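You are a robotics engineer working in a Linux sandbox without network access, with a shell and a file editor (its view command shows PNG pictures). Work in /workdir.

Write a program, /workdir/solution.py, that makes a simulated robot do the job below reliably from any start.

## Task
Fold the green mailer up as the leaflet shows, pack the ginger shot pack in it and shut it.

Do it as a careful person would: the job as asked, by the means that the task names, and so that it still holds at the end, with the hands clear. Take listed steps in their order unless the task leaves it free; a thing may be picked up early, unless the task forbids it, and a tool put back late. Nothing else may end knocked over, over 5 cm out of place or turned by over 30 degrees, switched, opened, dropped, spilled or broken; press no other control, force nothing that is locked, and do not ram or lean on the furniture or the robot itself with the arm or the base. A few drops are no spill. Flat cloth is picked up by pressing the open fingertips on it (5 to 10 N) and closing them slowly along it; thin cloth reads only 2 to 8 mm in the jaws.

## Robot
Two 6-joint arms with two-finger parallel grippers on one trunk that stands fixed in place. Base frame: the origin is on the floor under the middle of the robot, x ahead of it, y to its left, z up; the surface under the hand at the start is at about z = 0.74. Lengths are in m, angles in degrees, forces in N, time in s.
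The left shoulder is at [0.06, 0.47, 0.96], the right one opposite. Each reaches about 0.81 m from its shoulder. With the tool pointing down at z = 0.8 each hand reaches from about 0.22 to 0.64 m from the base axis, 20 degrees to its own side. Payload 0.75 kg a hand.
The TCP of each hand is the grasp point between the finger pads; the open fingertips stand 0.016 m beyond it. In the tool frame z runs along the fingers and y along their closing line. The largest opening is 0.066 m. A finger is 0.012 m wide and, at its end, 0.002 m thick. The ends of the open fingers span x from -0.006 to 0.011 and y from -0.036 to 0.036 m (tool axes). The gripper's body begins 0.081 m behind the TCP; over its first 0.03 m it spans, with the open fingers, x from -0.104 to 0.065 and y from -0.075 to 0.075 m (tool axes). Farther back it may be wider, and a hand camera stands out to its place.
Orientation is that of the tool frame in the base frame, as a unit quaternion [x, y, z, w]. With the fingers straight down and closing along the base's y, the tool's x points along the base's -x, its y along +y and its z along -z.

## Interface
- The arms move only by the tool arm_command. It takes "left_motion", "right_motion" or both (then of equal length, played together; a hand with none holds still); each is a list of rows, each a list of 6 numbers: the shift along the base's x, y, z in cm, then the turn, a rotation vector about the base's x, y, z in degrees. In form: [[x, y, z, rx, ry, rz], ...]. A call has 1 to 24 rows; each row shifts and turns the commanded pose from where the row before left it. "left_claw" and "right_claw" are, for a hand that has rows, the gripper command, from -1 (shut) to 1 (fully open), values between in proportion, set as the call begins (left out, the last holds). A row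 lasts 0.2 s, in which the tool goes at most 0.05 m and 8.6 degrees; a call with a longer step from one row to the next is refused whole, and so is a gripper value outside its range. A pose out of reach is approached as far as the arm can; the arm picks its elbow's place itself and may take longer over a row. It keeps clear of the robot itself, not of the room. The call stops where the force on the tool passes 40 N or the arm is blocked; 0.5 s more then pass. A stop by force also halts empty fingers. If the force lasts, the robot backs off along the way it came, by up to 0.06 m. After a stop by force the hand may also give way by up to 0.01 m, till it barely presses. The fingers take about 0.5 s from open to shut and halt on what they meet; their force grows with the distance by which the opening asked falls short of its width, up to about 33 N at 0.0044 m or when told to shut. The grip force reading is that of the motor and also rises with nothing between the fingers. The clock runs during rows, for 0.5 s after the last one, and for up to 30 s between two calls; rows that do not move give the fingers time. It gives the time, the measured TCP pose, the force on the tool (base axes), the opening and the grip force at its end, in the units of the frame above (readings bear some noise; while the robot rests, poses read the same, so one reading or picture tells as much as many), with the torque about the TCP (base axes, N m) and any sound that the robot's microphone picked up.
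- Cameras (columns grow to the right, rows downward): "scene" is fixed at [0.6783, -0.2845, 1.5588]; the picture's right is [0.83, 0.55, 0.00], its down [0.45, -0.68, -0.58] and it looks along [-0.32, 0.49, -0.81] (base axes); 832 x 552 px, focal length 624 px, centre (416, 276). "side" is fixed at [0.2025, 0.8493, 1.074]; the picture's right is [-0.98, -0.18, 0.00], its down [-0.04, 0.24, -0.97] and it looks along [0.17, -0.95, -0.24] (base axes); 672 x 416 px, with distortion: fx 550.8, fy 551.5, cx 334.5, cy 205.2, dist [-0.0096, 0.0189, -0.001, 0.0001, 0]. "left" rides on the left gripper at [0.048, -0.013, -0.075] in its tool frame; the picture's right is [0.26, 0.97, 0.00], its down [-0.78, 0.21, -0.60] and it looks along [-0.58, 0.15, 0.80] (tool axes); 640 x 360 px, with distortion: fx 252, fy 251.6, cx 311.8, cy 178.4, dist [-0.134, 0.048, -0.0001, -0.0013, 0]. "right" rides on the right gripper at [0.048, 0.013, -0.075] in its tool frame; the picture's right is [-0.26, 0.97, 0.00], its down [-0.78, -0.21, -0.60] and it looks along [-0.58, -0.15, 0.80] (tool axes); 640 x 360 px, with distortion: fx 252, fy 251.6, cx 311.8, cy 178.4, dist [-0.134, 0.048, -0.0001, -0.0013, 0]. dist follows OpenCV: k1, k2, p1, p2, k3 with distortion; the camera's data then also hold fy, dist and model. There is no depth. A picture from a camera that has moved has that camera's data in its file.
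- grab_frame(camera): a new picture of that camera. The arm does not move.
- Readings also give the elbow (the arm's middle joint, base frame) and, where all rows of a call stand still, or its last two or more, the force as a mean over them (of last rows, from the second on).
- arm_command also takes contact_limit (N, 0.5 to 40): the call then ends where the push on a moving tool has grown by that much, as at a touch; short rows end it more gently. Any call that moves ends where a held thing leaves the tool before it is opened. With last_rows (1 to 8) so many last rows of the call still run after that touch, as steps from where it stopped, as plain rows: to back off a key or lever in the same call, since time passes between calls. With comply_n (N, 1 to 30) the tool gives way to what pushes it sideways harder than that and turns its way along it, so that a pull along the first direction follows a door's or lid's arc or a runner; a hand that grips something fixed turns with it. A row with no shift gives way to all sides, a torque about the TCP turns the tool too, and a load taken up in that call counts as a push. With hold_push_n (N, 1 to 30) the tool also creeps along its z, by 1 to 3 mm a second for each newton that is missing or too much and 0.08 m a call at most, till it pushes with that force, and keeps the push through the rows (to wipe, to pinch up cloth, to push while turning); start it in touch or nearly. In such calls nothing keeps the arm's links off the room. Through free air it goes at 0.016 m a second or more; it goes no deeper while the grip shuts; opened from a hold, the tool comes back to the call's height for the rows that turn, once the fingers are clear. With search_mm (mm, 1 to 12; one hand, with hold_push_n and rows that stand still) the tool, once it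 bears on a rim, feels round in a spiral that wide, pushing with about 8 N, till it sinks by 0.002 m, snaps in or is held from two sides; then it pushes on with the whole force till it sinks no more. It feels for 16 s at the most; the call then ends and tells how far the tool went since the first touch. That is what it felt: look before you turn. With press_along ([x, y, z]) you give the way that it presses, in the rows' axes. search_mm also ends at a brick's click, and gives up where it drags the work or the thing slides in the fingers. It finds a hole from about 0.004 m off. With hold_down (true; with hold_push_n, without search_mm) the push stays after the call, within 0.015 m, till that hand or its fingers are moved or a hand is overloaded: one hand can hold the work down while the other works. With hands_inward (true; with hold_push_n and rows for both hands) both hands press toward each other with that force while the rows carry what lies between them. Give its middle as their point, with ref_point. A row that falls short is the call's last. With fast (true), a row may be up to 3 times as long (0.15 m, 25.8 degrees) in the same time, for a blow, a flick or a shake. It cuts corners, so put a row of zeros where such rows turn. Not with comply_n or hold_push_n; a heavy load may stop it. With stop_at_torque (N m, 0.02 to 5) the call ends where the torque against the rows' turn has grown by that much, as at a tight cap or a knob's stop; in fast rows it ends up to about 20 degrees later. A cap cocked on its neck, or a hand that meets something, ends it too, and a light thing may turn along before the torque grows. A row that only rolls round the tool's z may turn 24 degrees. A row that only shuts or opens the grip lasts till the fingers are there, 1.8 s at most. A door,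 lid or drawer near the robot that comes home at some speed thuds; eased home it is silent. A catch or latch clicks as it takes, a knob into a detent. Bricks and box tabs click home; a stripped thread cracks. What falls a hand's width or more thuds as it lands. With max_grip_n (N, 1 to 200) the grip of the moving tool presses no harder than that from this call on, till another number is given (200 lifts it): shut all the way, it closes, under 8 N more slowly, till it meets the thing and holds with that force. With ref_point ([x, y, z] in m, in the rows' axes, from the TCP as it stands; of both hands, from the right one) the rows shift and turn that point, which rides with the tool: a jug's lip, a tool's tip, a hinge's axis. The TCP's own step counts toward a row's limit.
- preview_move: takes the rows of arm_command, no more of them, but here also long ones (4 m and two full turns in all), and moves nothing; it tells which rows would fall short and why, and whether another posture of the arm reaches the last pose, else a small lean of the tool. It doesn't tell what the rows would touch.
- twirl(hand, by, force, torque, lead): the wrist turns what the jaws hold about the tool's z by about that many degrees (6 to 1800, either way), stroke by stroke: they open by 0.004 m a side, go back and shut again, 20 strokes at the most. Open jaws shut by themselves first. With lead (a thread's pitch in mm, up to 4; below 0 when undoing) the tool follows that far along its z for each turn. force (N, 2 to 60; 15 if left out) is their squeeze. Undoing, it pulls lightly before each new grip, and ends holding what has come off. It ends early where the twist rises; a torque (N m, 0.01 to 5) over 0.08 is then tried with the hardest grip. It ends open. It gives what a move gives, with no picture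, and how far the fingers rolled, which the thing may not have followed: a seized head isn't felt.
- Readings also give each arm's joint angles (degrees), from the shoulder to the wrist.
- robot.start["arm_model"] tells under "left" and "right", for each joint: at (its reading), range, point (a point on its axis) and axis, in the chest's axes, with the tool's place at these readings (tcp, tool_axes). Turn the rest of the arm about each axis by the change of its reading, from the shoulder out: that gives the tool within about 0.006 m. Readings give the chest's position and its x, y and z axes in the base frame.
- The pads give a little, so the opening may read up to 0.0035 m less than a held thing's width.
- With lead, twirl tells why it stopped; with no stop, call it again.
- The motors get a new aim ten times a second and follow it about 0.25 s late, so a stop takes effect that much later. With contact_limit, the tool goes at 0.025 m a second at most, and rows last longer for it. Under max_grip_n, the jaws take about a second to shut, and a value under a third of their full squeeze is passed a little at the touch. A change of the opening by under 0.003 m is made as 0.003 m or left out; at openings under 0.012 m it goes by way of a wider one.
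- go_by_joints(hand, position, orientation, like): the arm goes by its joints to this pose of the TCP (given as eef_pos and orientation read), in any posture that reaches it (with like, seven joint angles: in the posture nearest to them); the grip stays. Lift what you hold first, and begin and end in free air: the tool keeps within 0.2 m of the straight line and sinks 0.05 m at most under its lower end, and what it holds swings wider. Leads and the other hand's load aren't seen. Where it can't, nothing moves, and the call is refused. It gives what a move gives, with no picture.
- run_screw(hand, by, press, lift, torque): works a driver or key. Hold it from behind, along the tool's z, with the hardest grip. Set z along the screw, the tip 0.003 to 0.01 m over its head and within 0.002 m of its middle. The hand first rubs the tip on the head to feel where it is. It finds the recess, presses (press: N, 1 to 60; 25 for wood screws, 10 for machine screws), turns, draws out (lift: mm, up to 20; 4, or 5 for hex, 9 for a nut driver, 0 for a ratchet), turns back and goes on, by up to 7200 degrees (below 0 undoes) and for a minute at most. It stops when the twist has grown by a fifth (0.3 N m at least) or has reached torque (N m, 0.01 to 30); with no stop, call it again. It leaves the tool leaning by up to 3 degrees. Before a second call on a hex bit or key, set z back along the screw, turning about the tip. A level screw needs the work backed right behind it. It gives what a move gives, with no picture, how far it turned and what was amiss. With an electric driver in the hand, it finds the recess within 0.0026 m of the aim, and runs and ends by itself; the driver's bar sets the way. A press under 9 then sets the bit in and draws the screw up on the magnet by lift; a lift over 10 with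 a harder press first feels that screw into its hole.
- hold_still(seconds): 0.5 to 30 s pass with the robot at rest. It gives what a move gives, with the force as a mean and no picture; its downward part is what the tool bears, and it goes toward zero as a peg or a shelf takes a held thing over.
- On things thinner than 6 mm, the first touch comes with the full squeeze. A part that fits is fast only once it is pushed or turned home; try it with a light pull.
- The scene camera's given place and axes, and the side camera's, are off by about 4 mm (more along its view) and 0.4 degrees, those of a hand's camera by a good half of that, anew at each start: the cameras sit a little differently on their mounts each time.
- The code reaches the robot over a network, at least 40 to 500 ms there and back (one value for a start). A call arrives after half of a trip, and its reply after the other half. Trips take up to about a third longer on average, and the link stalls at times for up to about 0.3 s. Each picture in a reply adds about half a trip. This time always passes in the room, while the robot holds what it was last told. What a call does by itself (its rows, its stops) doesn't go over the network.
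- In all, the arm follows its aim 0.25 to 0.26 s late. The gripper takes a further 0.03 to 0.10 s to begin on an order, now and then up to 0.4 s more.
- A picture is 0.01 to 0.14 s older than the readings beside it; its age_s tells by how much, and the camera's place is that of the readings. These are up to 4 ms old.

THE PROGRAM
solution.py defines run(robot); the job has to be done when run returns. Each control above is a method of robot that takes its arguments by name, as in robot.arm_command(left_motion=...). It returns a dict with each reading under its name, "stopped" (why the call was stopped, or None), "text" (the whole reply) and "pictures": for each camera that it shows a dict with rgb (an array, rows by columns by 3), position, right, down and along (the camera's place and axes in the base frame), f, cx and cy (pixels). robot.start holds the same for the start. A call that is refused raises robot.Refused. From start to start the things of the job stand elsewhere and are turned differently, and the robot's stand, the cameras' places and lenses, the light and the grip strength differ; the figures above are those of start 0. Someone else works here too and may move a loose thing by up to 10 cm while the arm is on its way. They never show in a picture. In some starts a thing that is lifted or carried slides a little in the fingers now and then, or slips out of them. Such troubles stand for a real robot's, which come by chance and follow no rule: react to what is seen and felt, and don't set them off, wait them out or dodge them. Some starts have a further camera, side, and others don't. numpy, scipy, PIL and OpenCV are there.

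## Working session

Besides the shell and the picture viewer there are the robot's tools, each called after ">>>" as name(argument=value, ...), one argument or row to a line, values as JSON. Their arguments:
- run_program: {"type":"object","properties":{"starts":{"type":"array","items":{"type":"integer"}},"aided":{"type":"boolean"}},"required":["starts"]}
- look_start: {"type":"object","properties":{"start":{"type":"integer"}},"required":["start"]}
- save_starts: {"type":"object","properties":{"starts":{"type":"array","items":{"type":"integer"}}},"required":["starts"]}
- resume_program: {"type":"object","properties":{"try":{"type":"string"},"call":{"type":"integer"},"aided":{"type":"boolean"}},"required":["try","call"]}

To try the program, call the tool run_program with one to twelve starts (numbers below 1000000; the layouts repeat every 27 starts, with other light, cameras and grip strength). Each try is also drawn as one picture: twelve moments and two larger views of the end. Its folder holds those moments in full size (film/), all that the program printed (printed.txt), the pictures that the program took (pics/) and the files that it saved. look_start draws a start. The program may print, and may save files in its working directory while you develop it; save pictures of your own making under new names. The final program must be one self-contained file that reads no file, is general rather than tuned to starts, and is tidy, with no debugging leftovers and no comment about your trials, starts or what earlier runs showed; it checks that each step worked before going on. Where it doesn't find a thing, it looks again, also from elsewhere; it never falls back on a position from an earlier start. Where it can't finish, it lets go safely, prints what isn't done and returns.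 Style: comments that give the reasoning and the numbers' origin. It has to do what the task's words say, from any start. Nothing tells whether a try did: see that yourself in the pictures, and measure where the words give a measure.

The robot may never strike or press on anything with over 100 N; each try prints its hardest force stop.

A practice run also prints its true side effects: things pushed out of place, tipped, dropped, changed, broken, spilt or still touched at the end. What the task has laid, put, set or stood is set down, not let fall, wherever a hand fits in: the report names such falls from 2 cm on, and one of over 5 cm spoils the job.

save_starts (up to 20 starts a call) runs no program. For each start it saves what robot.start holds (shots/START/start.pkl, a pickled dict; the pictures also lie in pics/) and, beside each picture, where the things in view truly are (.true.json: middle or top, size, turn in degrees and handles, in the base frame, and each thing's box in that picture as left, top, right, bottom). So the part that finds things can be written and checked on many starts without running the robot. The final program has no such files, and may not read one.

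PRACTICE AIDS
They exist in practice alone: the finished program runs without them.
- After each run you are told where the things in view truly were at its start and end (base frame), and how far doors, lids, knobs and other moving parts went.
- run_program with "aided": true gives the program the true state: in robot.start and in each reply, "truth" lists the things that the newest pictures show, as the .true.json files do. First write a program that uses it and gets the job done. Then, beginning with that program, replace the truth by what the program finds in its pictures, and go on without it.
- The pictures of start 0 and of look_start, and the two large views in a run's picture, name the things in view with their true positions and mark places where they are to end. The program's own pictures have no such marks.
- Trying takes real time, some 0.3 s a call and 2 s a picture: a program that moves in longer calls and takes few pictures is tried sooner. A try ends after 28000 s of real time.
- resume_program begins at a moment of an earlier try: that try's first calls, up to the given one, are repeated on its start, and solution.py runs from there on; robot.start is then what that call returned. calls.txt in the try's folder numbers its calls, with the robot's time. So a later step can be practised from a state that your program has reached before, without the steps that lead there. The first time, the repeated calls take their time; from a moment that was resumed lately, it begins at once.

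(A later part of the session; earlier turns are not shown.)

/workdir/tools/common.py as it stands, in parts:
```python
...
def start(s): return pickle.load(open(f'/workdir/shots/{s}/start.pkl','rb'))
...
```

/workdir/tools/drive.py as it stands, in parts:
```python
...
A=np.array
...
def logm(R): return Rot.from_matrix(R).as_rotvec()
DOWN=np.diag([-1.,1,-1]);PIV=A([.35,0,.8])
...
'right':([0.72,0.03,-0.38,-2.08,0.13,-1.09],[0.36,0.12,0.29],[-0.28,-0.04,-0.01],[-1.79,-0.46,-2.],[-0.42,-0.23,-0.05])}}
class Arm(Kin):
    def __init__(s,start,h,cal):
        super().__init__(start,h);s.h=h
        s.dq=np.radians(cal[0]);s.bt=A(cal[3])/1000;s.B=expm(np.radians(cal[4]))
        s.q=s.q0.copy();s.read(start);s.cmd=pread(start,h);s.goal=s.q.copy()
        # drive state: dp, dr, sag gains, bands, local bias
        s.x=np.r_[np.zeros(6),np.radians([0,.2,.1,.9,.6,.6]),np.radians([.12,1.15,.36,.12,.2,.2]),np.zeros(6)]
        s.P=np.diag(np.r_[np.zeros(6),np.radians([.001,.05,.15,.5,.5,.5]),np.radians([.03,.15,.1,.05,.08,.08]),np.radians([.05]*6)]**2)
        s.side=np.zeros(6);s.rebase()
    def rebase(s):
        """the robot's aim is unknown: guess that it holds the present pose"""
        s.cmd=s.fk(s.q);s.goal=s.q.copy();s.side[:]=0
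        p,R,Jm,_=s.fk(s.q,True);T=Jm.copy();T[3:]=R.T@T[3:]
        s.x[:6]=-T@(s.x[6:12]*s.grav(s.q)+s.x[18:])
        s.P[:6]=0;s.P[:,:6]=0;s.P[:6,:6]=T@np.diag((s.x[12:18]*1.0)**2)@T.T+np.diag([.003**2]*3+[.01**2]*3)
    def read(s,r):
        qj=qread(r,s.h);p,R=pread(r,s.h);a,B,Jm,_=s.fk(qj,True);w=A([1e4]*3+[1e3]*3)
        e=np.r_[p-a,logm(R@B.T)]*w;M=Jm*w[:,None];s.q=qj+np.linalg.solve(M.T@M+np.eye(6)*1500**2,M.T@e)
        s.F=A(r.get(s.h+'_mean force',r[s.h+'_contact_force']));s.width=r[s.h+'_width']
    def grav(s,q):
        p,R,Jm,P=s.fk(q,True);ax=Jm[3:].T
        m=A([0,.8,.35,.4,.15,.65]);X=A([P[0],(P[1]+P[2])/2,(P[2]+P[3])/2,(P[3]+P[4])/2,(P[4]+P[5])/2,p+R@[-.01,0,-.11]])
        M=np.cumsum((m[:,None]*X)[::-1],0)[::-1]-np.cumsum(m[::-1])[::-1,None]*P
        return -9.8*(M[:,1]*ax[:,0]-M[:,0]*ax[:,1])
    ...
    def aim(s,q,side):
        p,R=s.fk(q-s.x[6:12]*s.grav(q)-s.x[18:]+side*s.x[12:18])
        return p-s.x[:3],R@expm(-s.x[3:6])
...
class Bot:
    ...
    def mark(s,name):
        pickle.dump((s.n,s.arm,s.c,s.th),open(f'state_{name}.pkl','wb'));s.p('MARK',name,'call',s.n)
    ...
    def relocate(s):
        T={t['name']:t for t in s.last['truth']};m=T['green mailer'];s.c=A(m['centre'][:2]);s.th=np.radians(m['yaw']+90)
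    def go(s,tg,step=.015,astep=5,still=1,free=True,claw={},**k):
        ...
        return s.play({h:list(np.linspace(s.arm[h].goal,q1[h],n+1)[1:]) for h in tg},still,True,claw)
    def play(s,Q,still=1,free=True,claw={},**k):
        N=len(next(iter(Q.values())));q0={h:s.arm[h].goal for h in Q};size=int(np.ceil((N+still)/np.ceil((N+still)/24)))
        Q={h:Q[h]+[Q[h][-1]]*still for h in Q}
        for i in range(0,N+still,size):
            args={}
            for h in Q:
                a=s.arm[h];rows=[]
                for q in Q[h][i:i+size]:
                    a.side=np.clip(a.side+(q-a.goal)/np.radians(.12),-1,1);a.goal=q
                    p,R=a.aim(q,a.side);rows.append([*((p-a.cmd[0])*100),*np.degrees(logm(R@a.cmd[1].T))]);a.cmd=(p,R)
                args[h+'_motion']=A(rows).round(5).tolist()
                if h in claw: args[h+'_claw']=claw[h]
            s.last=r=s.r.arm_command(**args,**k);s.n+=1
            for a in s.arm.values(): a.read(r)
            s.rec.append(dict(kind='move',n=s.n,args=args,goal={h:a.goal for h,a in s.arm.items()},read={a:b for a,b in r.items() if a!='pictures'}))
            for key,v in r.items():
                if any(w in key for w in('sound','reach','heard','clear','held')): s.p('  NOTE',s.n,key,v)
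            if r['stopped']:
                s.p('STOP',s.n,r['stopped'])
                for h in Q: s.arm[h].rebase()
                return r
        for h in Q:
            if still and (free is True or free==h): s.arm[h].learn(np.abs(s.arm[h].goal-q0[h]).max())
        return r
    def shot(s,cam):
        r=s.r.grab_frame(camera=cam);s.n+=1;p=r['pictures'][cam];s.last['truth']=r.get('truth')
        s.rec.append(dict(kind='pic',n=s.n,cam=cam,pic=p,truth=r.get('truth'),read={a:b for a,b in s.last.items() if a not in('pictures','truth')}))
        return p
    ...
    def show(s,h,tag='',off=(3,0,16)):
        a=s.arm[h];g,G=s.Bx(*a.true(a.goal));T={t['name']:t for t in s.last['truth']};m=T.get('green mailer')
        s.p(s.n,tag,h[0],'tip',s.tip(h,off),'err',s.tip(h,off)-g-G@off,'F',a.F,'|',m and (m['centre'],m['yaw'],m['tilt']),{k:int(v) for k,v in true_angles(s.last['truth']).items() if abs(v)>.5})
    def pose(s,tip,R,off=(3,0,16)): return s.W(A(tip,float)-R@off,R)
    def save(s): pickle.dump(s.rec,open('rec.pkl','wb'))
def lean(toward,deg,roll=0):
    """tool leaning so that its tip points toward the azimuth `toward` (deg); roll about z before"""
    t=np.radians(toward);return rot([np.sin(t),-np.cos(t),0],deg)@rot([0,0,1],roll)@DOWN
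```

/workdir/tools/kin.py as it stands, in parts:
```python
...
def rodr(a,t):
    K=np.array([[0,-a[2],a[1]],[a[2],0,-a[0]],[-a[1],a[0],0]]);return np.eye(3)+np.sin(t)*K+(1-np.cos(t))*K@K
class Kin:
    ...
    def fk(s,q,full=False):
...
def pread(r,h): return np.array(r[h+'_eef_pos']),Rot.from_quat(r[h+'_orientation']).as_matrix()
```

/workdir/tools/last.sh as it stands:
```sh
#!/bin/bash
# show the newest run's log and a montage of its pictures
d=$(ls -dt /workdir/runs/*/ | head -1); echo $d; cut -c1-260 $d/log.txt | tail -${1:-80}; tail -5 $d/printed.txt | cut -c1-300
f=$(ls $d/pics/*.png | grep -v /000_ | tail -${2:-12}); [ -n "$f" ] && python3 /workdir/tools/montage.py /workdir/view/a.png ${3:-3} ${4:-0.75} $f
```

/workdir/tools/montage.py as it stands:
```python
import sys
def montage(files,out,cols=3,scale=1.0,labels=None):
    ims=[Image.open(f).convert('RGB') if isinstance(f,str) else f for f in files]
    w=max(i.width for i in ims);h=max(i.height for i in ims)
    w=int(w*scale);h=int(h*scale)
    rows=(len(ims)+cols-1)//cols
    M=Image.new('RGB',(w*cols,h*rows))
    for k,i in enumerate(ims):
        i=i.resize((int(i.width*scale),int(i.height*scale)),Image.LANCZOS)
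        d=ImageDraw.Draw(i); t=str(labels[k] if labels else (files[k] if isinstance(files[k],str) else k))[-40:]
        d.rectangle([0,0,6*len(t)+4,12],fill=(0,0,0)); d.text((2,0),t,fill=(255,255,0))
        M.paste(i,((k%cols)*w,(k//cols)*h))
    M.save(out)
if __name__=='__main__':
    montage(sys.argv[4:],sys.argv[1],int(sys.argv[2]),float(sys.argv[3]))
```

```bash
cd /workdir; tools/last.sh 100 | grep -v -e '^right' -e ^chest -e elbow
```

```text
/workdir/runs/007_start26/
dn [117.03 201.67   0.65] err [ 0.06 -0.62 -0.28  0.05  0.44  0.09] tau [-0.04  0.23  1.13  0.03  0.8  -0.01] F [-3.02  1.63  1.21] 
dn [117.23 201.6    0.6 ] err [ 0.06 -0.84 -0.31  0.05  0.64  0.07] tau [-0.11 -1.12  1.12 -0.02  1.31 -0.02] F [-4.93  2.78  5.  ] 
dn [117.48 201.58   0.44] err [ 0.05 -1.01 -0.4   0.06  0.9   0.04] tau [-0.11 -2.46  1.61  0.02  2.13  0.01] F [-8.66  4.6   9.41] 
dn [117.48 201.62   0.43] err [ 0.07 -1.24 -0.4   0.01  1.14  0.03] tau [-0.07 -4.68  0.36 -0.05  2.12 -0.01] F [-7.88  4.16 13.88] 
dn [117.56 201.63   0.35] err [ 0.07 -1.46 -0.41  0.03  1.36  0.01] tau [-0.19 -5.72  0.45 -0.08  2.63  0.01] F [-9.54  5.21 17.02] 
dn [117.54 201.73   0.31] err [ 0.06 -1.73 -0.33  0.02  1.5   0.06] tau [-0.16 -7.53 -0.16 -0.11  2.88 -0.01] F [-10.26   5.53  21.24] 
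dn [117.59 201.58  -0.1 ] err [ 0.08 -1.9  -0.35  0.04  1.68  0.04] tau [-0.1  -7.43  1.   -0.02  3.68 -0.  ] F [-13.88   7.22  22.7 ] 
dn [117.67 201.68  -0.1 ] err [ 0.06 -2.14 -0.34  0.05  1.91  0.01] tau [-0.13 -8.23  1.51 -0.1   4.34 -0.01] F [-16.71   8.73  25.7 ] 
dn [117.67 201.68  -0.1 ] err [ 0.06 -2.37 -0.33  0.06  2.13 -0.01] tau [-0.05 -9.26  1.6  -0.01  4.82  0.01] F [-18.6    9.46  28.79] 
dn [117.81 201.67  -0.13] err [ 0.06 -2.62 -0.3   0.07  2.29 -0.04] tau [-0.04 -9.98  1.89 -0.    5.3  -0.02] F [-20.53  10.45  31.25] 
st [117.37 202.3    0.33] err [-0.05 -2.68 -0.27  0.26  2.48 -0.21] tau [ 0.06 -0.07 -0.13 -0.07 -0.01 -0.06] F [ 0.46 -0.24  0.12] 
st [117.39 202.27   0.34] err [-0.06 -2.69 -0.27  0.28  2.47 -0.22] tau [ 0.09 -0.06 -0.06 -0.    0.03 -0.01] F [ 0.19 -0.28  0.18] 
st [117.39 202.27   0.34] err [-0.06 -2.69 -0.27  0.28  2.47 -0.22] tau [ 0.06 -0.19 -0.04 -0.01  0.08 -0.01] F [-0.12 -0.06  0.55] 
up [117.39 202.19   0.34] err [-0.05 -2.33 -0.29  0.26  2.13 -0.18] tau [-0.06 -0.03 -0.25 -0.04 -0.21 -0.01] F [ 0.7  -0.18 -0.37] 
up [116.87 202.44   0.39] err [-0.05 -1.99 -0.28  0.23  1.92 -0.14] tau [ 0.1   0.13 -0.26  0.01 -0.32 -0.01] F [ 0.72 -0.55 -0.91] 
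up [115.07 203.33   0.73] err [-0.06 -1.65 -0.32  0.22  2.18 -0.12] tau [ 0.07  0.58  0.22  0.02 -0.13 -0.01] F [-0.04 -0.1  -1.43] 
up [114.2  203.39   1.02] err [-0.03 -1.32 -0.34  0.2   2.11 -0.07] tau [ 0.06  0.31 -0.58 -0.02 -0.65 -0.03] F [ 2.01 -1.07 -1.95] 
up [113.51 203.87   2.7 ] err [-0.05 -1.15 -0.35  0.2   2.18 -0.12] tau [-0.15  0.73 -0.19 -0.05 -0.51  0.02] F [ 1.59 -0.47 -2.53] 
up [112.79 203.86   4.4 ] err [-0.03 -0.98 -0.38  0.24  2.25 -0.1 ] tau [-0.01  0.93  0.15 -0.01 -0.31  0.01] F [ 0.76 -0.35 -2.51] 
up [113.44 203.78   7.86] err [-0.06 -1.02 -0.4   0.23  2.16 -0.08] tau [-0.14  0.93  0.06 -0.05 -0.36  0.01] F [ 1.23 -0.3  -2.61] 
up [113.5  203.61  10.48] err [-0.05 -0.98 -0.4   0.23  2.09 -0.12] tau [ 0.22  0.8  -0.05  0.05 -0.45 -0.02] F [ 0.94 -0.91 -2.52] 
up [113.58 203.86  13.36] err [-0.03 -0.96 -0.42  0.1   2.11 -0.1 ] tau [ 0.18  0.63 -0.28  0.07 -0.5   0.  ] F [ 1.59 -1.23 -2.24] 
up [113.59 203.82  17.56] err [-0.02 -1.12 -0.35  0.07  2.16 -0.07] tau [ 0.04  0.62 -0.37 -0.02 -0.59 -0.03] F [ 1.95 -0.99 -2.4 ] 
up [113.94 203.56  20.34] err [ 0.   -1.09 -0.36  0.02  2.03 -0.03] tau [ 0.01  0.56 -0.44  0.01 -0.62 -0.  ] F [ 2.14 -1.09 -2.32] 
up [113.38 203.79  22.58] err [ 0.   -1.02 -0.32  0.01  2.07 -0.  ] tau [-0.05  0.64 -0.16 -0.   -0.46 -0.  ] F [ 1.33 -0.52 -2.19] 
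cl [120.92 200.55  14.21] err [ 0.01 -3.48 -0.53  0.11  2.6  -0.16] tau [-0.05 -0.65 -0.37 -0.    0.05  0.01] F [ 0.4  -0.13  1.43] 
clock: 47.8
left_eef_pos: [0.4932, 0.2509, 0.7692]
left_orientation: [0.047, 0.998, 0.04, -0.003]
left_contact_force: [0.5, -1.1, 1.1]
left_mean force: [0.4, -0.13, 1.43]
left_wrist_torque: [0.04, 0.12, 0.02]
left_width: 0.0
left_grasp_force: 0.0
left_joint angles: [28.5, 42.7, 0.0, 82.2, -4.7, 57.5, 25.7]
st [120.72 200.74  13.8 ] err [-0.   -3.48 -0.43  0.11  2.5  -0.16] tau [ 0.01 -0.71 -0.38 -0.02  0.06 -0.01] F [ 0.26 -0.15  1.56] 
st [120.37 200.92  13.58] err [ 0.02 -3.47 -0.38  0.05  2.52 -0.15] tau [ 0.06 -0.52 -0.2   0.03  0.12 -0.01] F [-0.05 -0.11  1.3 ] 
st [120.29 200.91  13.23] err [ 0.02 -3.43 -0.4   0.05  2.52 -0.14] tau [-0.03 -0.48 -0.1  -0.02  0.17 -0.04] F [-0.19  0.24  1.32] 
up [120.42 200.77  12.82] err [ 0.03 -3.01 -0.44  0.03  2.13 -0.11] tau [-0.07 -0.27  0.04 -0.01  0.03  0.02] F [-0.72  0.5   0.59] 
up [119.23 201.12  12.65] err [ 0.04 -2.65 -0.41  0.03  2.04 -0.04] tau [-0.26  0.11  0.12 -0.07 -0.   -0.01] F [-0.08  0.66 -0.24] 
up [118.08 201.63  12.83] err [ 0.05 -2.32 -0.42 -0.01  2.06 -0.03] tau [-0.16  0.29  0.35  0.03  0.05  0.04] F [-0.79  0.7  -0.51] 
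up [116.91 202.03  12.98] err [ 0.07 -2.   -0.38 -0.03  2.02  0.  ] tau [ 0.05  0.23 -0.17  0.02 -0.3  -0.  ] F [ 0.64 -0.41 -1.05] 
up [115.94 202.49  13.21] err [ 0.07 -1.67 -0.38 -0.06  2.    0.04] tau [ 0.    0.08 -0.58 -0.04 -0.56 -0.02] F [ 1.78 -0.84 -1.26] 
hp [120.72 200.6    3.46] err [ 0.04 -0.67 -0.17 -0.09 -0.73  0.11] tau [ 0.11 -0.36 -0.49  0.05 -0.13 -0.  ] F [ 1.15 -0.87  0.47] 
clock: 62.9
left_eef_pos: [0.4927, 0.2509, 0.7585]
left_orientation: [0.048, 0.998, 0.039, -0.001]
left_contact_force: [0.9, 0.7, 2.5]
left_mean force: [1.15, -0.87, 0.47]
left_wrist_torque: [0.05, 0.15, 0.01]
left_width: 0.0
left_grasp_force: 0.0
left_joint angles: [28.5, 43.8, 0.0, 82.5, -4.8, 55.9, 25.8]
hp [121.34 188.34   0.23] err [-0.68 -0.7   0.56 -0.35 -1.09  0.01] tau [-0.97 -1.53  2.02 -0.29  2.06 -0.01] F [-7.94  6.51  7.26] 
hp [118.94 193.53   0.18] err [ 0.77 -0.05 -0.66  0.21 -0.83  0.31] tau [ 2.13 -4.15 -4.52  0.62 -1.76 -0.01] F [ 5.98 -8.08  4.81] 
hp [118.96 193.77   0.18] err [ 0.74 -0.17 -0.4   0.22 -1.14  0.24] tau [ 2.28 -5.36 -3.84  0.6  -0.79 -0.04] F [ 1.95 -6.25  9.3 ] 
st [118.97 193.7    0.2 ] err [ 0.71 -0.17 -0.4   0.31 -1.15  0.21] tau [ 2.48 -5.1  -3.69  0.78 -0.82  0.01] F [ 1.5  -6.59  8.71] 
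st [119.02 193.69   0.17] err [ 0.71 -0.19 -0.37  0.31 -1.21  0.21] tau [ 2.47 -4.66 -3.36  0.74 -0.69  0.01] F [ 1.25 -6.44  8.09] 
up [118.88 193.71   0.17] err [ 0.71  0.13 -0.3   0.29 -1.6   0.25] tau [ 2.14 -3.72 -3.26  0.68 -1.08  0.02] F [ 2.41 -6.27  5.37] 
up [118.83 195.59   0.2 ] err [ 0.55  0.45 -0.24  0.18 -1.77  0.32] tau [ 1.59 -2.59 -2.63  0.51 -1.11 -0.01] F [ 2.51 -4.96  3.01] 
up [118.48 198.13   0.21] err [ 0.36  0.75 -0.14 -0.01 -1.85  0.36] tau [ 0.96 -2.16 -2.55  0.29 -1.18  0.03] F [ 3.59 -4.11  1.96] 
up [117.5  200.99   0.3 ] err [ 0.12  1.06 -0.07 -0.06 -1.69  0.36] tau [ 0.49 -0.81 -1.64  0.17 -0.98  0.03] F [ 3.27 -2.84 -0.38] 
up [116.37 203.1    0.43] err [-0.03  1.36  0.01 -0.15 -1.59  0.39] tau [-0.04  0.15 -0.77 -0.02 -0.71  0.02] F [ 2.49 -1.18 -1.77] 
up [114.89 204.09   0.54] err [-0.06  1.65  0.11 -0.17 -1.55  0.35] tau [ 0.23  0.2  -0.77  0.1  -0.71  0.03] F [ 2.32 -1.75 -1.88] 
up [113.56 204.33   1.48] err [-0.02  1.87  0.18 -0.19 -1.49  0.39] tau [-0.07  0.46 -0.63 -0.02 -0.72 -0.  ] F [ 2.54 -1.1  -2.43] 
up [113.68 204.51   4.55] err [-0.04  1.84  0.21 -0.21 -1.48  0.41] tau [ 0.07  0.66 -0.34  0.06 -0.57  0.04] F [ 1.82 -1.16 -2.51] 
```

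```bash
cd /workdir; python3 - <<'E'
import sys; sys.path.insert(0,'tools')
from common import *; from drive import *
np.set_printoptions(precision=1,suppress=True,linewidth=200)
rec=pickle.load(open('runs/006_start26/rec.pkl','rb'))
print([(r['n'],r['read']['right_contact_force'][2]) for r in rec if r['kind']=='move'][8:])
for s,h in((26,'right'),(16,'left')):
    rec=pickle.load(open(f'runs/005_start{s}/rec.pkl','rb'));st=start(s);a=Arm(st,h,CAL[26][h]);prev=a.q0;p,R=pread(st,h);y=a.q0.copy();band=np.radians([.12,1.15,.36,.12,.2,.2]);q=a.q0
    for r in rec:
        if r['kind']!='move' or h+'_motion' not in r['args']: continue
        for w in r['args'][h+'_motion']:
            p=p+np.array(w[:3])/100;R=Rot.from_rotvec(w[3:],degrees=True).as_matrix()@R;q=a.ik(p,R,q);y=np.clip(y,q-band,q+band)
        a.read(r['read']);pm,Rm=a.fk(a.q);py,Ry=a.fk(y)
        print(r['n'],'meas-cmd',(pm-p)*1000,'resid',(pm-py)*1000,np.degrees(logm(Ry.T@Rm)),'g2 %.1f'%a.grav(a.q)[1],len(r['args'][h+'_motion']),[k for k in r['read'] if not k.startswith(('left_','right_','chest')) and k not in('stopped','text','clock','truth') and 'allow' not in k])
E
```

```text
[(9, 5.1), (10, 6.3), (11, 8.5), (12, 7.2), (13, 7.7), (14, 8.7), (15, 8.3), (16, 9.2), (17, 10.2), (18, 9.3), (19, 8.9), (20, 8.0), (22, 9.7), (23, 9.2), (24, 8.9), (25, 8.9), (26, 10.4), (29, 9.5), (30, 10.4), (31, 9.7), (32, 9.2), (33, 8.9), (34, 10.0)]
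1 meas-cmd [ 1.   1.1 -0.1] resid [-0.4  0.   3.9] [-0.2 -0.1  0.1] g2 3.7 12 []
56 meas-cmd [-0.6 -3.8 -0.3] resid [-2.2 -3.4 -9.4] [-0.2  0.9  0.6] g2 8.5 20 []
58 meas-cmd [-1.4 -4.5 -2. ] resid [ -2.5  -4.5 -11.9] [-1.4  1.   0.2] g2 8.9 14 []
60 meas-cmd [-2.2 -2.2 -0.8] resid [ -2.5  -3.7 -10.3] [1.3 0.1 0.6] g2 9.2 20 []
62 meas-cmd [ -2.   -5.4 -15.8] resid [-2.3 -4.  -6.8] [ 0.7 -0.1 -0.2] g2 7.9 9 []
65 meas-cmd [-2.  -2.3 -0.4] resid [ -2.   -4.2 -10.2] [ 0.7  0.3 -0.6] g2 9.2 8 []
67 meas-cmd [ -5.1  -8.  -27.4] resid [ -3.1  -6.9 -16. ] [ 1.7 -1.   0. ] g2 9.3 14 []
69 meas-cmd [ -1.8  -4.6 -23.4] resid [-1.6 -2.6 -9.6] [0.5 0.6 0.4] g2 9.1 14 []
71 meas-cmd [ 0.4 -2.7 -2.1] resid [ -0.7  -3.1 -12.2] [ 0.7 -2.5 -0.8] g2 9.3 20 []
74 meas-cmd [ -3.9  -3.7 -15.5] resid [-2.8 -3.5 -6.8] [0.5 0.4 0.3] g2 7.6 17 []
76 meas-cmd [-1.5 -4.2 -1.1] resid [ -2.4  -4.2 -10.3] [-1.7  0.8 -0.1] g2 8.3 14 []
78 meas-cmd [-3.  -1.8 -1.1] resid [ -2.9  -3.  -10.9] [-0.5  0.8 -0.3] g2 9.1 8 []
80 meas-cmd [ 0.4 -1.9  1.5] resid [-0.8 -2.3 -7.7] [-1.4  0.3 -0. ] g2 9.1 8 []
83 meas-cmd [ -3.1  -3.7 -19.8] resid [ -2.1  -3.7 -10.6] [-1.9  0.6  0.2] g2 8.8 8 []
85 meas-cmd [ -2.1  -3.7 -18. ] resid [-2.3 -2.6 -8.9] [ 0.9  0.2 -0.1] g2 8.7 14 []
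87 meas-cmd [-1.2 -4.8 -7.7] resid [-0.8 -4.5 -3.2] [ 0.7 -1.4  0.2] g2 8.5 14 []
89 meas-cmd [-3.2 -3.7 -4.1] resid [ -3.9  -5.6 -14.5] [ 1.3 -1.1  1. ] g2 9.3 8 []
92 meas-cmd [  0.6  -2.2 -17.9] resid [-0.6 -2.8 -9.1] [0.6 0.7 0.4] g2 8.2 14 []
94 meas-cmd [ -3.1  -2.2 -13.6] resid [-1.9 -2.4 -5.2] [ 1.1 -0.8  0.4] g2 6.8 14 []
96 meas-cmd [-0.5 -1.7 -0.3] resid [-1.6 -2.1 -9.5] [ 1.1 -1.6  0. ] g2 9.1 12 []
98 meas-cmd [ -3.   -6.6 -20. ] resid [ -2.7  -4.7 -10.7] [0.9 0.7 0.1] g2 8.9 14 []
101 meas-cmd [ -3.1  -5.6 -18.4] resid [-2.7 -4.6 -9.1] [0.1 0.7 0.3] g2 8.1 11 []
103 meas-cmd [-2.5 -1.4 -1.5] resid [ -2.   -3.7 -11.5] [-0.2  1.   0.4] g2 9.3 8 []
105 meas-cmd [ 1.2  1.  -0.4] resid [-0.1 -0.6  3.7] [-0.2 -0.3  0.1] g2 3.7 18 []
1 meas-cmd [ 2.1 -2.8  4.4] resid [ 0.5 -1.8  8.1] [ 0.7 -0.2  0. ] g2 3.4 12 []
4 meas-cmd [-0.7  3.4  1.9] resid [-1.4  3.2 -7.7] [-1.  -1.5  0.4] g2 8.5 22 []
6 meas-cmd [ -2.9   1.9 -12.5] resid [-2.1  2.3 -3.8] [-0.2  0.1 -0.2] g2 7.0 14 []
8 meas-cmd [-2.4  1.8  0.3] resid [-1.7  3.7 -9.1] [-1.  -2.2  0.2] g2 9.1 14 []
10 meas-cmd [ -2.5   0.8 -13.8] resid [-1.7  1.1 -5.3] [-0.7 -0.5 -0.6] g2 7.6 14 []
13 meas-cmd [-0.1  2.6  1.7] resid [-1.6  3.7 -8.3] [-0.7 -2.1 -0.1] g2 9.2 13 []
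15 meas-cmd [ -5.2   5.1 -19.7] resid [ -3.1   4.2 -10.1] [-0.5 -1.9 -0.9] g2 8.7 8 []
17 meas-cmd [ -3.6   6.5 -18.9] resid [-2.4  3.5 -6.1] [ 0.   1.  -0.3] g2 8.9 14 []
19 meas-cmd [ -3.7   1.5 -20.2] resid [ -2.5   1.9 -10. ] [-0.8 -1.3 -0.9] g2 8.5 14 []
22 meas-cmd [ -1.5   3.8 -16.6] resid [-2.6  3.8 -7.7] [-0.6 -1.7 -0.2] g2 8.0 8 []
24 meas-cmd [-0.7  2.9  2.4] resid [-2.1  4.  -6.8] [2.2 0.5 0.9] g2 9.2 24 []
25 meas-cmd [-1.   2.4  2.3] resid [-2.3  3.5 -6.9] [2.2 0.6 1.1] g2 9.2 2 []
27 meas-cmd [ -3.2   3.6 -13.2] resid [-2.2  3.6 -4.5] [-0.5 -0.2  0.1] g2 7.6 20 []
29 meas-cmd [-2.9  2.9  3.6] resid [-3.2  4.  -4.6] [-0.2 -0.5 -1.1] g2 7.9 8 []
32 meas-cmd [-1.4  0.   6.6] resid [-4.1  3.2 -6. ] [-0.3 -0.4 -1. ] g2 8.1 8 []
34 meas-cmd [-1.9  3.3  2.5] resid [-3.8  4.5 -7.5] [-0.6 -1.4 -0.1] g2 9.1 10 []
36 meas-cmd [ -0.9   6.9 -19. ] resid [-1.8  5.5 -9.3] [-0.5 -2.3 -0.3] g2 8.2 8 []
38 meas-cmd [-2.7  2.4  1.6] resid [-2.2  4.6 -8.3] [-0.6 -1.5 -0.3] g2 9.2 8 []
41 meas-cmd [ -2.3   6.  -21.4] resid [ -2.4   4.4 -11.3] [-0.8  0.3  0.1] g2 9.0 14 []
43 meas-cmd [ -5.7   6.6 -21.4] resid [ -3.5   5.8 -11.1] [0.2 0.9 0.3] g2 8.7 8 []
45 meas-cmd [ -0.9   1.  -12. ] resid [-1.2  2.2 -3.8] [ 1.1  0.8 -0.4] g2 7.7 10 []
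47 meas-cmd [-0.4  3.5  2.6] resid [-1.8  4.6 -6.8] [-0.7 -1.4 -0.2] g2 9.1 14 []
50 meas-cmd [ -2.2   8.  -17.1] resid [-1.9  5.7 -8. ] [ 0.6 -2.7  0.4] g2 8.7 14 []
52 meas-cmd [-0.3  4.5  1.7] resid [-1.6  5.5 -8.4] [-0.9 -0.1  0.4] g2 9.2 14 []
54 meas-cmd [ 2.3 -2.4  4.2] resid [ 0.1 -1.8  7.9] [ 1.  -0.3  0.1] g2 3.4 23 []
```

```bash
cd /workdir; python3 - <<'E'
s=open('tools/drive.py').read()
s=s.replace("s.side=np.zeros(6);s.rebase()","s.side=np.zeros(6);s.force=np.zeros(3);s.rebase()")
s=s.replace("s.cmd=s.fk(s.q);s.goal=s.q.copy();s.side[:]=0","s.cmd=s.fk(s.q);s.goal=s.q.copy();s.side[:]=0;s.force=np.zeros(3)")
s=s.replace("""        p,R=s.fk(q-s.x[6:12]*s.grav(q)-s.x[18:]+side*s.x[12:18])""","""        push=s.fk(q,True)[2][:3].T@s.force/STIFF
        p,R=s.fk(q-s.x[6:12]*s.grav(q)-s.x[18:]+side*s.x[12:18]+push)""")
s=s.replace("class Arm(Kin)","STIFF=A([160,290,290,90,140,40.])\nclass Arm(Kin)")
s=s.replace("def play(s,Q,still=1,free=True,claw={},**k):","def play(s,Q,still=1,free=True,claw={},force={},**k):\n        f0={h:s.arm[h].force for h in Q};f1={h:rodr((0,0,1),s.th)@force[h] if h in force else f0[h] for h in Q}")
s=s.replace("for q in Q[h][i:i+size]:","for j,q in enumerate(Q[h][i:i+size]):\n                    a.force=f0[h]+(f1[h]-f0[h])*min(1,(i+j+1)/min(N,3))")
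open('tools/drive.py','w').write(s)
E
cat > solution.py <<'E'
import sys; sys.path.insert(0,'/workdir/tools')
from drive import *
def run(robot):
    b=Bot(robot,26)
    try: main(b)
    finally: b.save()
def main(b):
    L,R_='left','right'
    RL=lean(-90,20);RR=DOWN;o=(3,33,16)
    b.go({L:b.pose([0,215,120],DOWN),R_:b.pose([0,-60,120],DOWN)},step=.03,claw={L:1,R_:-1});b.show(L);b.show(R_)
    b.go({L:b.pose([0,193,40],RL,o),R_:b.pose([0,-60,40],RR)});b.show(L,'',o);b.show(R_)
    b.go({L:b.pose([0,193,15],RL,o),R_:b.pose([0,-60,15],RR)});b.show(L,'',o);b.show(R_)
    b.go({L:b.pose([0,193,6],RL,o),R_:b.pose([0,-60,6],RR)});b.show(L,'',o);b.show(R_)
    b.go({R_:b.pose([0,-60,3],RR)},free=False,force={R_:[0,0,-10]});b.show(R_)
    b.relocate()
    b.go({L:b.pose([0,192,1.],RL,o)},free=False,step=.003);b.show(L,'',o)
    b.go({L:b.pose([0,188,1.],RL,o)},free=False,step=.003,force={L:[0,-4,0]});b.show(L,'',o)
    b.shot('left');b.shot('side');b.mark('a')
    for a in(5,10,20,30,45):
        t=np.radians(a)
        b.go({L:b.pose([0,143.1+44.6*np.cos(t),1.4+44.6*np.sin(t)],RL,o)},free=False,step=.003,force={L:[0,-4*np.cos(t),-4*np.sin(t)]});b.show(L,a,o)
    b.shot('left');b.shot('side')
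    b.go({L:b.pose([0,195,40],RL,o)},free=False,force={L:[0,0,0]});b.show(L,'rel',o);b.show(R_)
    b.shot('left');b.shot('side');b.mark('b')
E
```

```text
(no output)
```

>>> run_program(
  starts=[26],
  aided=true,
)

```text
start 26: the program ran to its end; ended at 26 s after 19 calls; force stops 0; side effects: gift is still touched; picture: runs/008_start26/film.png
truly, at the start (base frame, m): green mailer middle [0.358, 0.054, 0.741], turned -93.0 degrees; ginger shot pack middle [0.537, -0.212, 0.758], turned 97.0 degrees; green mailer inside top [0.362, 0.054, 0.743], turned -93.0 degrees; kale wad middle [0.481, -0.35, 0.764], turned -85.0 degrees; pineapple cube middle [0.41, -0.375, 0.764], turned -111.0 degrees; green mailer right inner wall middle [0.35, -0.112, 0.741], turned to 0.0 degrees (shut 90.0, open 0.0); green mailer right wall top middle [0.351, -0.085, 0.741], turned to 0.0 degrees (shut 90.0, open 0.0); kale wad middle [0.477, -0.407, 0.764], turned -98.0 degrees; pineapple cube middle [0.405, -0.435, 0.764], turned -97.0 degrees; green mailer right back ear middle [0.428, -0.057, 0.741], turned to 0.0 degrees (shut 90.0, open 0.0); green mailer right outer wall middle [0.353, -0.058, 0.741], turned to 0.0 degrees (shut 90.0, open 0.0); green mailer front wall middle [0.282, 0.058, 0.741], turned to 0.0 degrees (shut 90.0, open 0.0); small chopping board middle [0.445, -0.435, 0.746], turned -90.0 degrees; green mailer left front ear middle [0.288, 0.165, 0.741], turned to -0.0 degrees (shut 90.0, open 0.0); green mailer right lid wing middle [0.506, -0.047, 0.741], turned to 0.0 degrees (shut 90.0, open 0.0); green mailer right front ear middle [0.278, -0.05, 0.741], turned to -0.0 degrees (shut 90.0, open 0.0)
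truly, at the end (base frame, m): green mailer middle [0.359, 0.055, 0.741], turned -93.0 degrees; ginger shot pack middle [0.537, -0.212, 0.758], turned 97.0 degrees; green mailer inside top [0.363, 0.055, 0.743], turned -93.0 degrees; green mailer right outer wall middle [0.353, -0.057, 0.742], turned to 0.0 degrees (shut 90.0, open 0.0); green mailer left inner wall middle [0.367, 0.222, 0.742], turned to 0.2 degrees (shut 90.0, open 0.0); green mailer left wall top middle [0.365, 0.195, 0.742], turned to 0.0 degrees (shut 90.0, open 0.0); green mailer right wall top middle [0.352, -0.085, 0.742], turned to -0.0 degrees (shut 90.0, open 0.0); green mailer left outer wall middle [0.364, 0.168, 0.742], turned to 0.4 degrees (shut 90.0, open 0.0); green mailer right back ear middle [0.429, -0.056, 0.742], turned to 0.0 degrees (shut 90.0, open 0.0); green mailer right front ear middle [0.278, -0.049, 0.742], turned to 0.0 degrees (shut 90.0, open 0.0); green mailer back wall middle [0.435, 0.052, 0.741], turned to 0.0 degrees (shut 90.0, open 0.0); green mailer front wall middle [0.283, 0.059, 0.742], turned to 0.0 degrees (shut 90.0, open 0.0); green mailer right inner wall middle [0.351, -0.111, 0.742], turned to -0.0 degrees (shut 90.0, open 0.0); green mailer left back ear middle [0.439, 0.159, 0.742], turned to 0.0 degrees (shut 90.0, open 0.0); green mailer left front ear middle [0.289, 0.166, 0.742], turned to 0.0 degrees (shut 90.0, open 0.0); green mailer right lid wing middle [0.507, -0.046, 0.742], turned to 0.0 degrees (shut 90.0, open 0.0)
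truly, parts that move: green mailer right inner wall turns from 90 (shut) to 0 (open) degrees: 0 at the start, 0 to 0 on the way, -0 at the end; green mailer right wall top turns from 90 (shut) to 0 (open) degrees: 0 at the start, 0 to 0 on the way, -0 at the end; green mailer right back ear turns from 90 (shut) to 0 (open) degrees: 0 at the start, 0 to 0 on the way, 0 at the end; green mailer right outer wall turns from 90 (shut) to 0 (open) degrees: 0 at the start, 0 to 0 on the way, 0 at the end; green mailer front wall turns from 90 (shut) to 0 (open) degrees: 0 at the start, 0 to 0 on the way, 0 at the end; green mailer left front ear turns from 90 (shut) to 0 (open) degrees: -0 at the start, -0 to -0 on the way, 0 at the end; green mailer right lid wing turns from 90 (shut) to 0 (open) degrees: 0 at the start, 0 to 0 on the way, 0 at the end; green mailer right front ear turns from 90 (shut) to 0 (open) degrees: -0 at the start, -0 to -0 on the way, 0 at the end
```

```bash
cd /workdir; tools/last.sh 100
```

```text
/workdir/runs/008_start26/
1  l tip [ -0.6 216.5 118.6] err [-0.6  1.5 -1.4] F [-0.9  0.3  2.5] | ([0.358, 0.054, 0.741], -93.0, 0) {}
1  r tip [ -0.3 -61.5 117.4] err [-0.3 -1.5 -2.6] F [-3.1 -6.  -0.9] | ([0.358, 0.054, 0.741], -93.0, 0) {}
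2  l tip [  1.2 192.7  38.3] err [ 1.2 -0.3 -1.7] F [ 0.9 -0.7  1.8] | ([0.358, 0.054, 0.741], -93.0, 0) {}
2  r tip [  0.8 -58.9  41.1] err [0.8 1.1 1.1] F [0.6 0.2 1.1] | ([0.358, 0.054, 0.741], -93.0, 0) {}
3  l tip [ -0.5 192.6  13.4] err [-0.5 -0.4 -1.6] F [0.5 0.7 1.3] | ([0.358, 0.054, 0.741], -93.0, 0) {}
3  r tip [ -0.3 -60.3  13.4] err [-0.3 -0.3 -1.6] F [-0.4 -0.2  1.8] | ([0.358, 0.054, 0.741], -93.0, 0) {}
4  l tip [ -0.5 192.7   4.9] err [-0.5 -0.3 -1.1] F [0.4 0.7 2.6] | ([0.358, 0.054, 0.741], -93.0, 0) {}
4  r tip [ -3.4 -62.3   3.6] err [-3.4 -2.3 -2.4] F [-1.8 -4.6 -0.2] | ([0.358, 0.054, 0.741], -93.0, 0) {}
5  r tip [ -3.  -61.6   3.5] err [-3.  -1.6  0.5] F [-6.  -8.4 15.1] | ([0.358, 0.055, 0.741], -93.0, 0) {}
6  l tip [  0.4 191.7   1. ] err [ 0.4 -0.3 -0. ] F [-2.6  1.8  1.7] | ([0.358, 0.055, 0.741], -93.0, 0) {}
7  l tip [  0.8 189.1   0.8] err [ 0.8  1.1 -0.2] F [-1.3  8.1  2.4] | ([0.358, 0.055, 0.741], -93.0, 0) {}
MARK a call 9
10 5 l tip [  0.8 188.7   5.6] err [0.8 1.2 0.3] F [ 0.1  6.6 -3.1] | ([0.358, 0.055, 0.741], -93.0, 0) {'outerL': 1, 'topL': 1, 'innerL': 1}
11 10 l tip [  1.1 188.5   8.9] err [ 1.1  1.4 -0.2] F [-0.6  6.9 -2.4] | ([0.358, 0.055, 0.741], -93.0, 0) {'outerL': 2, 'topL': 2, 'innerL': 2}
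12 20 l tip [  1.1 187.2  16.7] err [1.1 2.2 0.1] F [ 0.4  7.  -2.7] | ([0.359, 0.055, 0.741], -93.0, 0) {'outerL': 3, 'topL': 6, 'innerL': 6}
13 30 l tip [  0.7 178.8  24.9] err [ 0.7 -3.   1.2] F [ 0.4 -0.6 -2.8] | ([0.359, 0.055, 0.741], -93.0, 0) {}
14 45 l tip [ -1.  172.2  32.6] err [-1.  -2.4 -0.4] F [ 0.   0.2 -3.1] | ([0.359, 0.055, 0.741], -93.0, 0) {}
17 rel l tip [ -0.1 194.2  41.2] err [-0.1 -0.8  1.2] F [ 3.5 -1.6 -2.1] | ([0.359, 0.055, 0.741], -93.0, 0) {}
17  r tip [ -2.1 -61.8   3.3] err [-2.4 -1.   0.3] F [-4.5 -6.7 15.3] | ([0.359, 0.055, 0.741], -93.0, 0) {}
MARK b call 19
```

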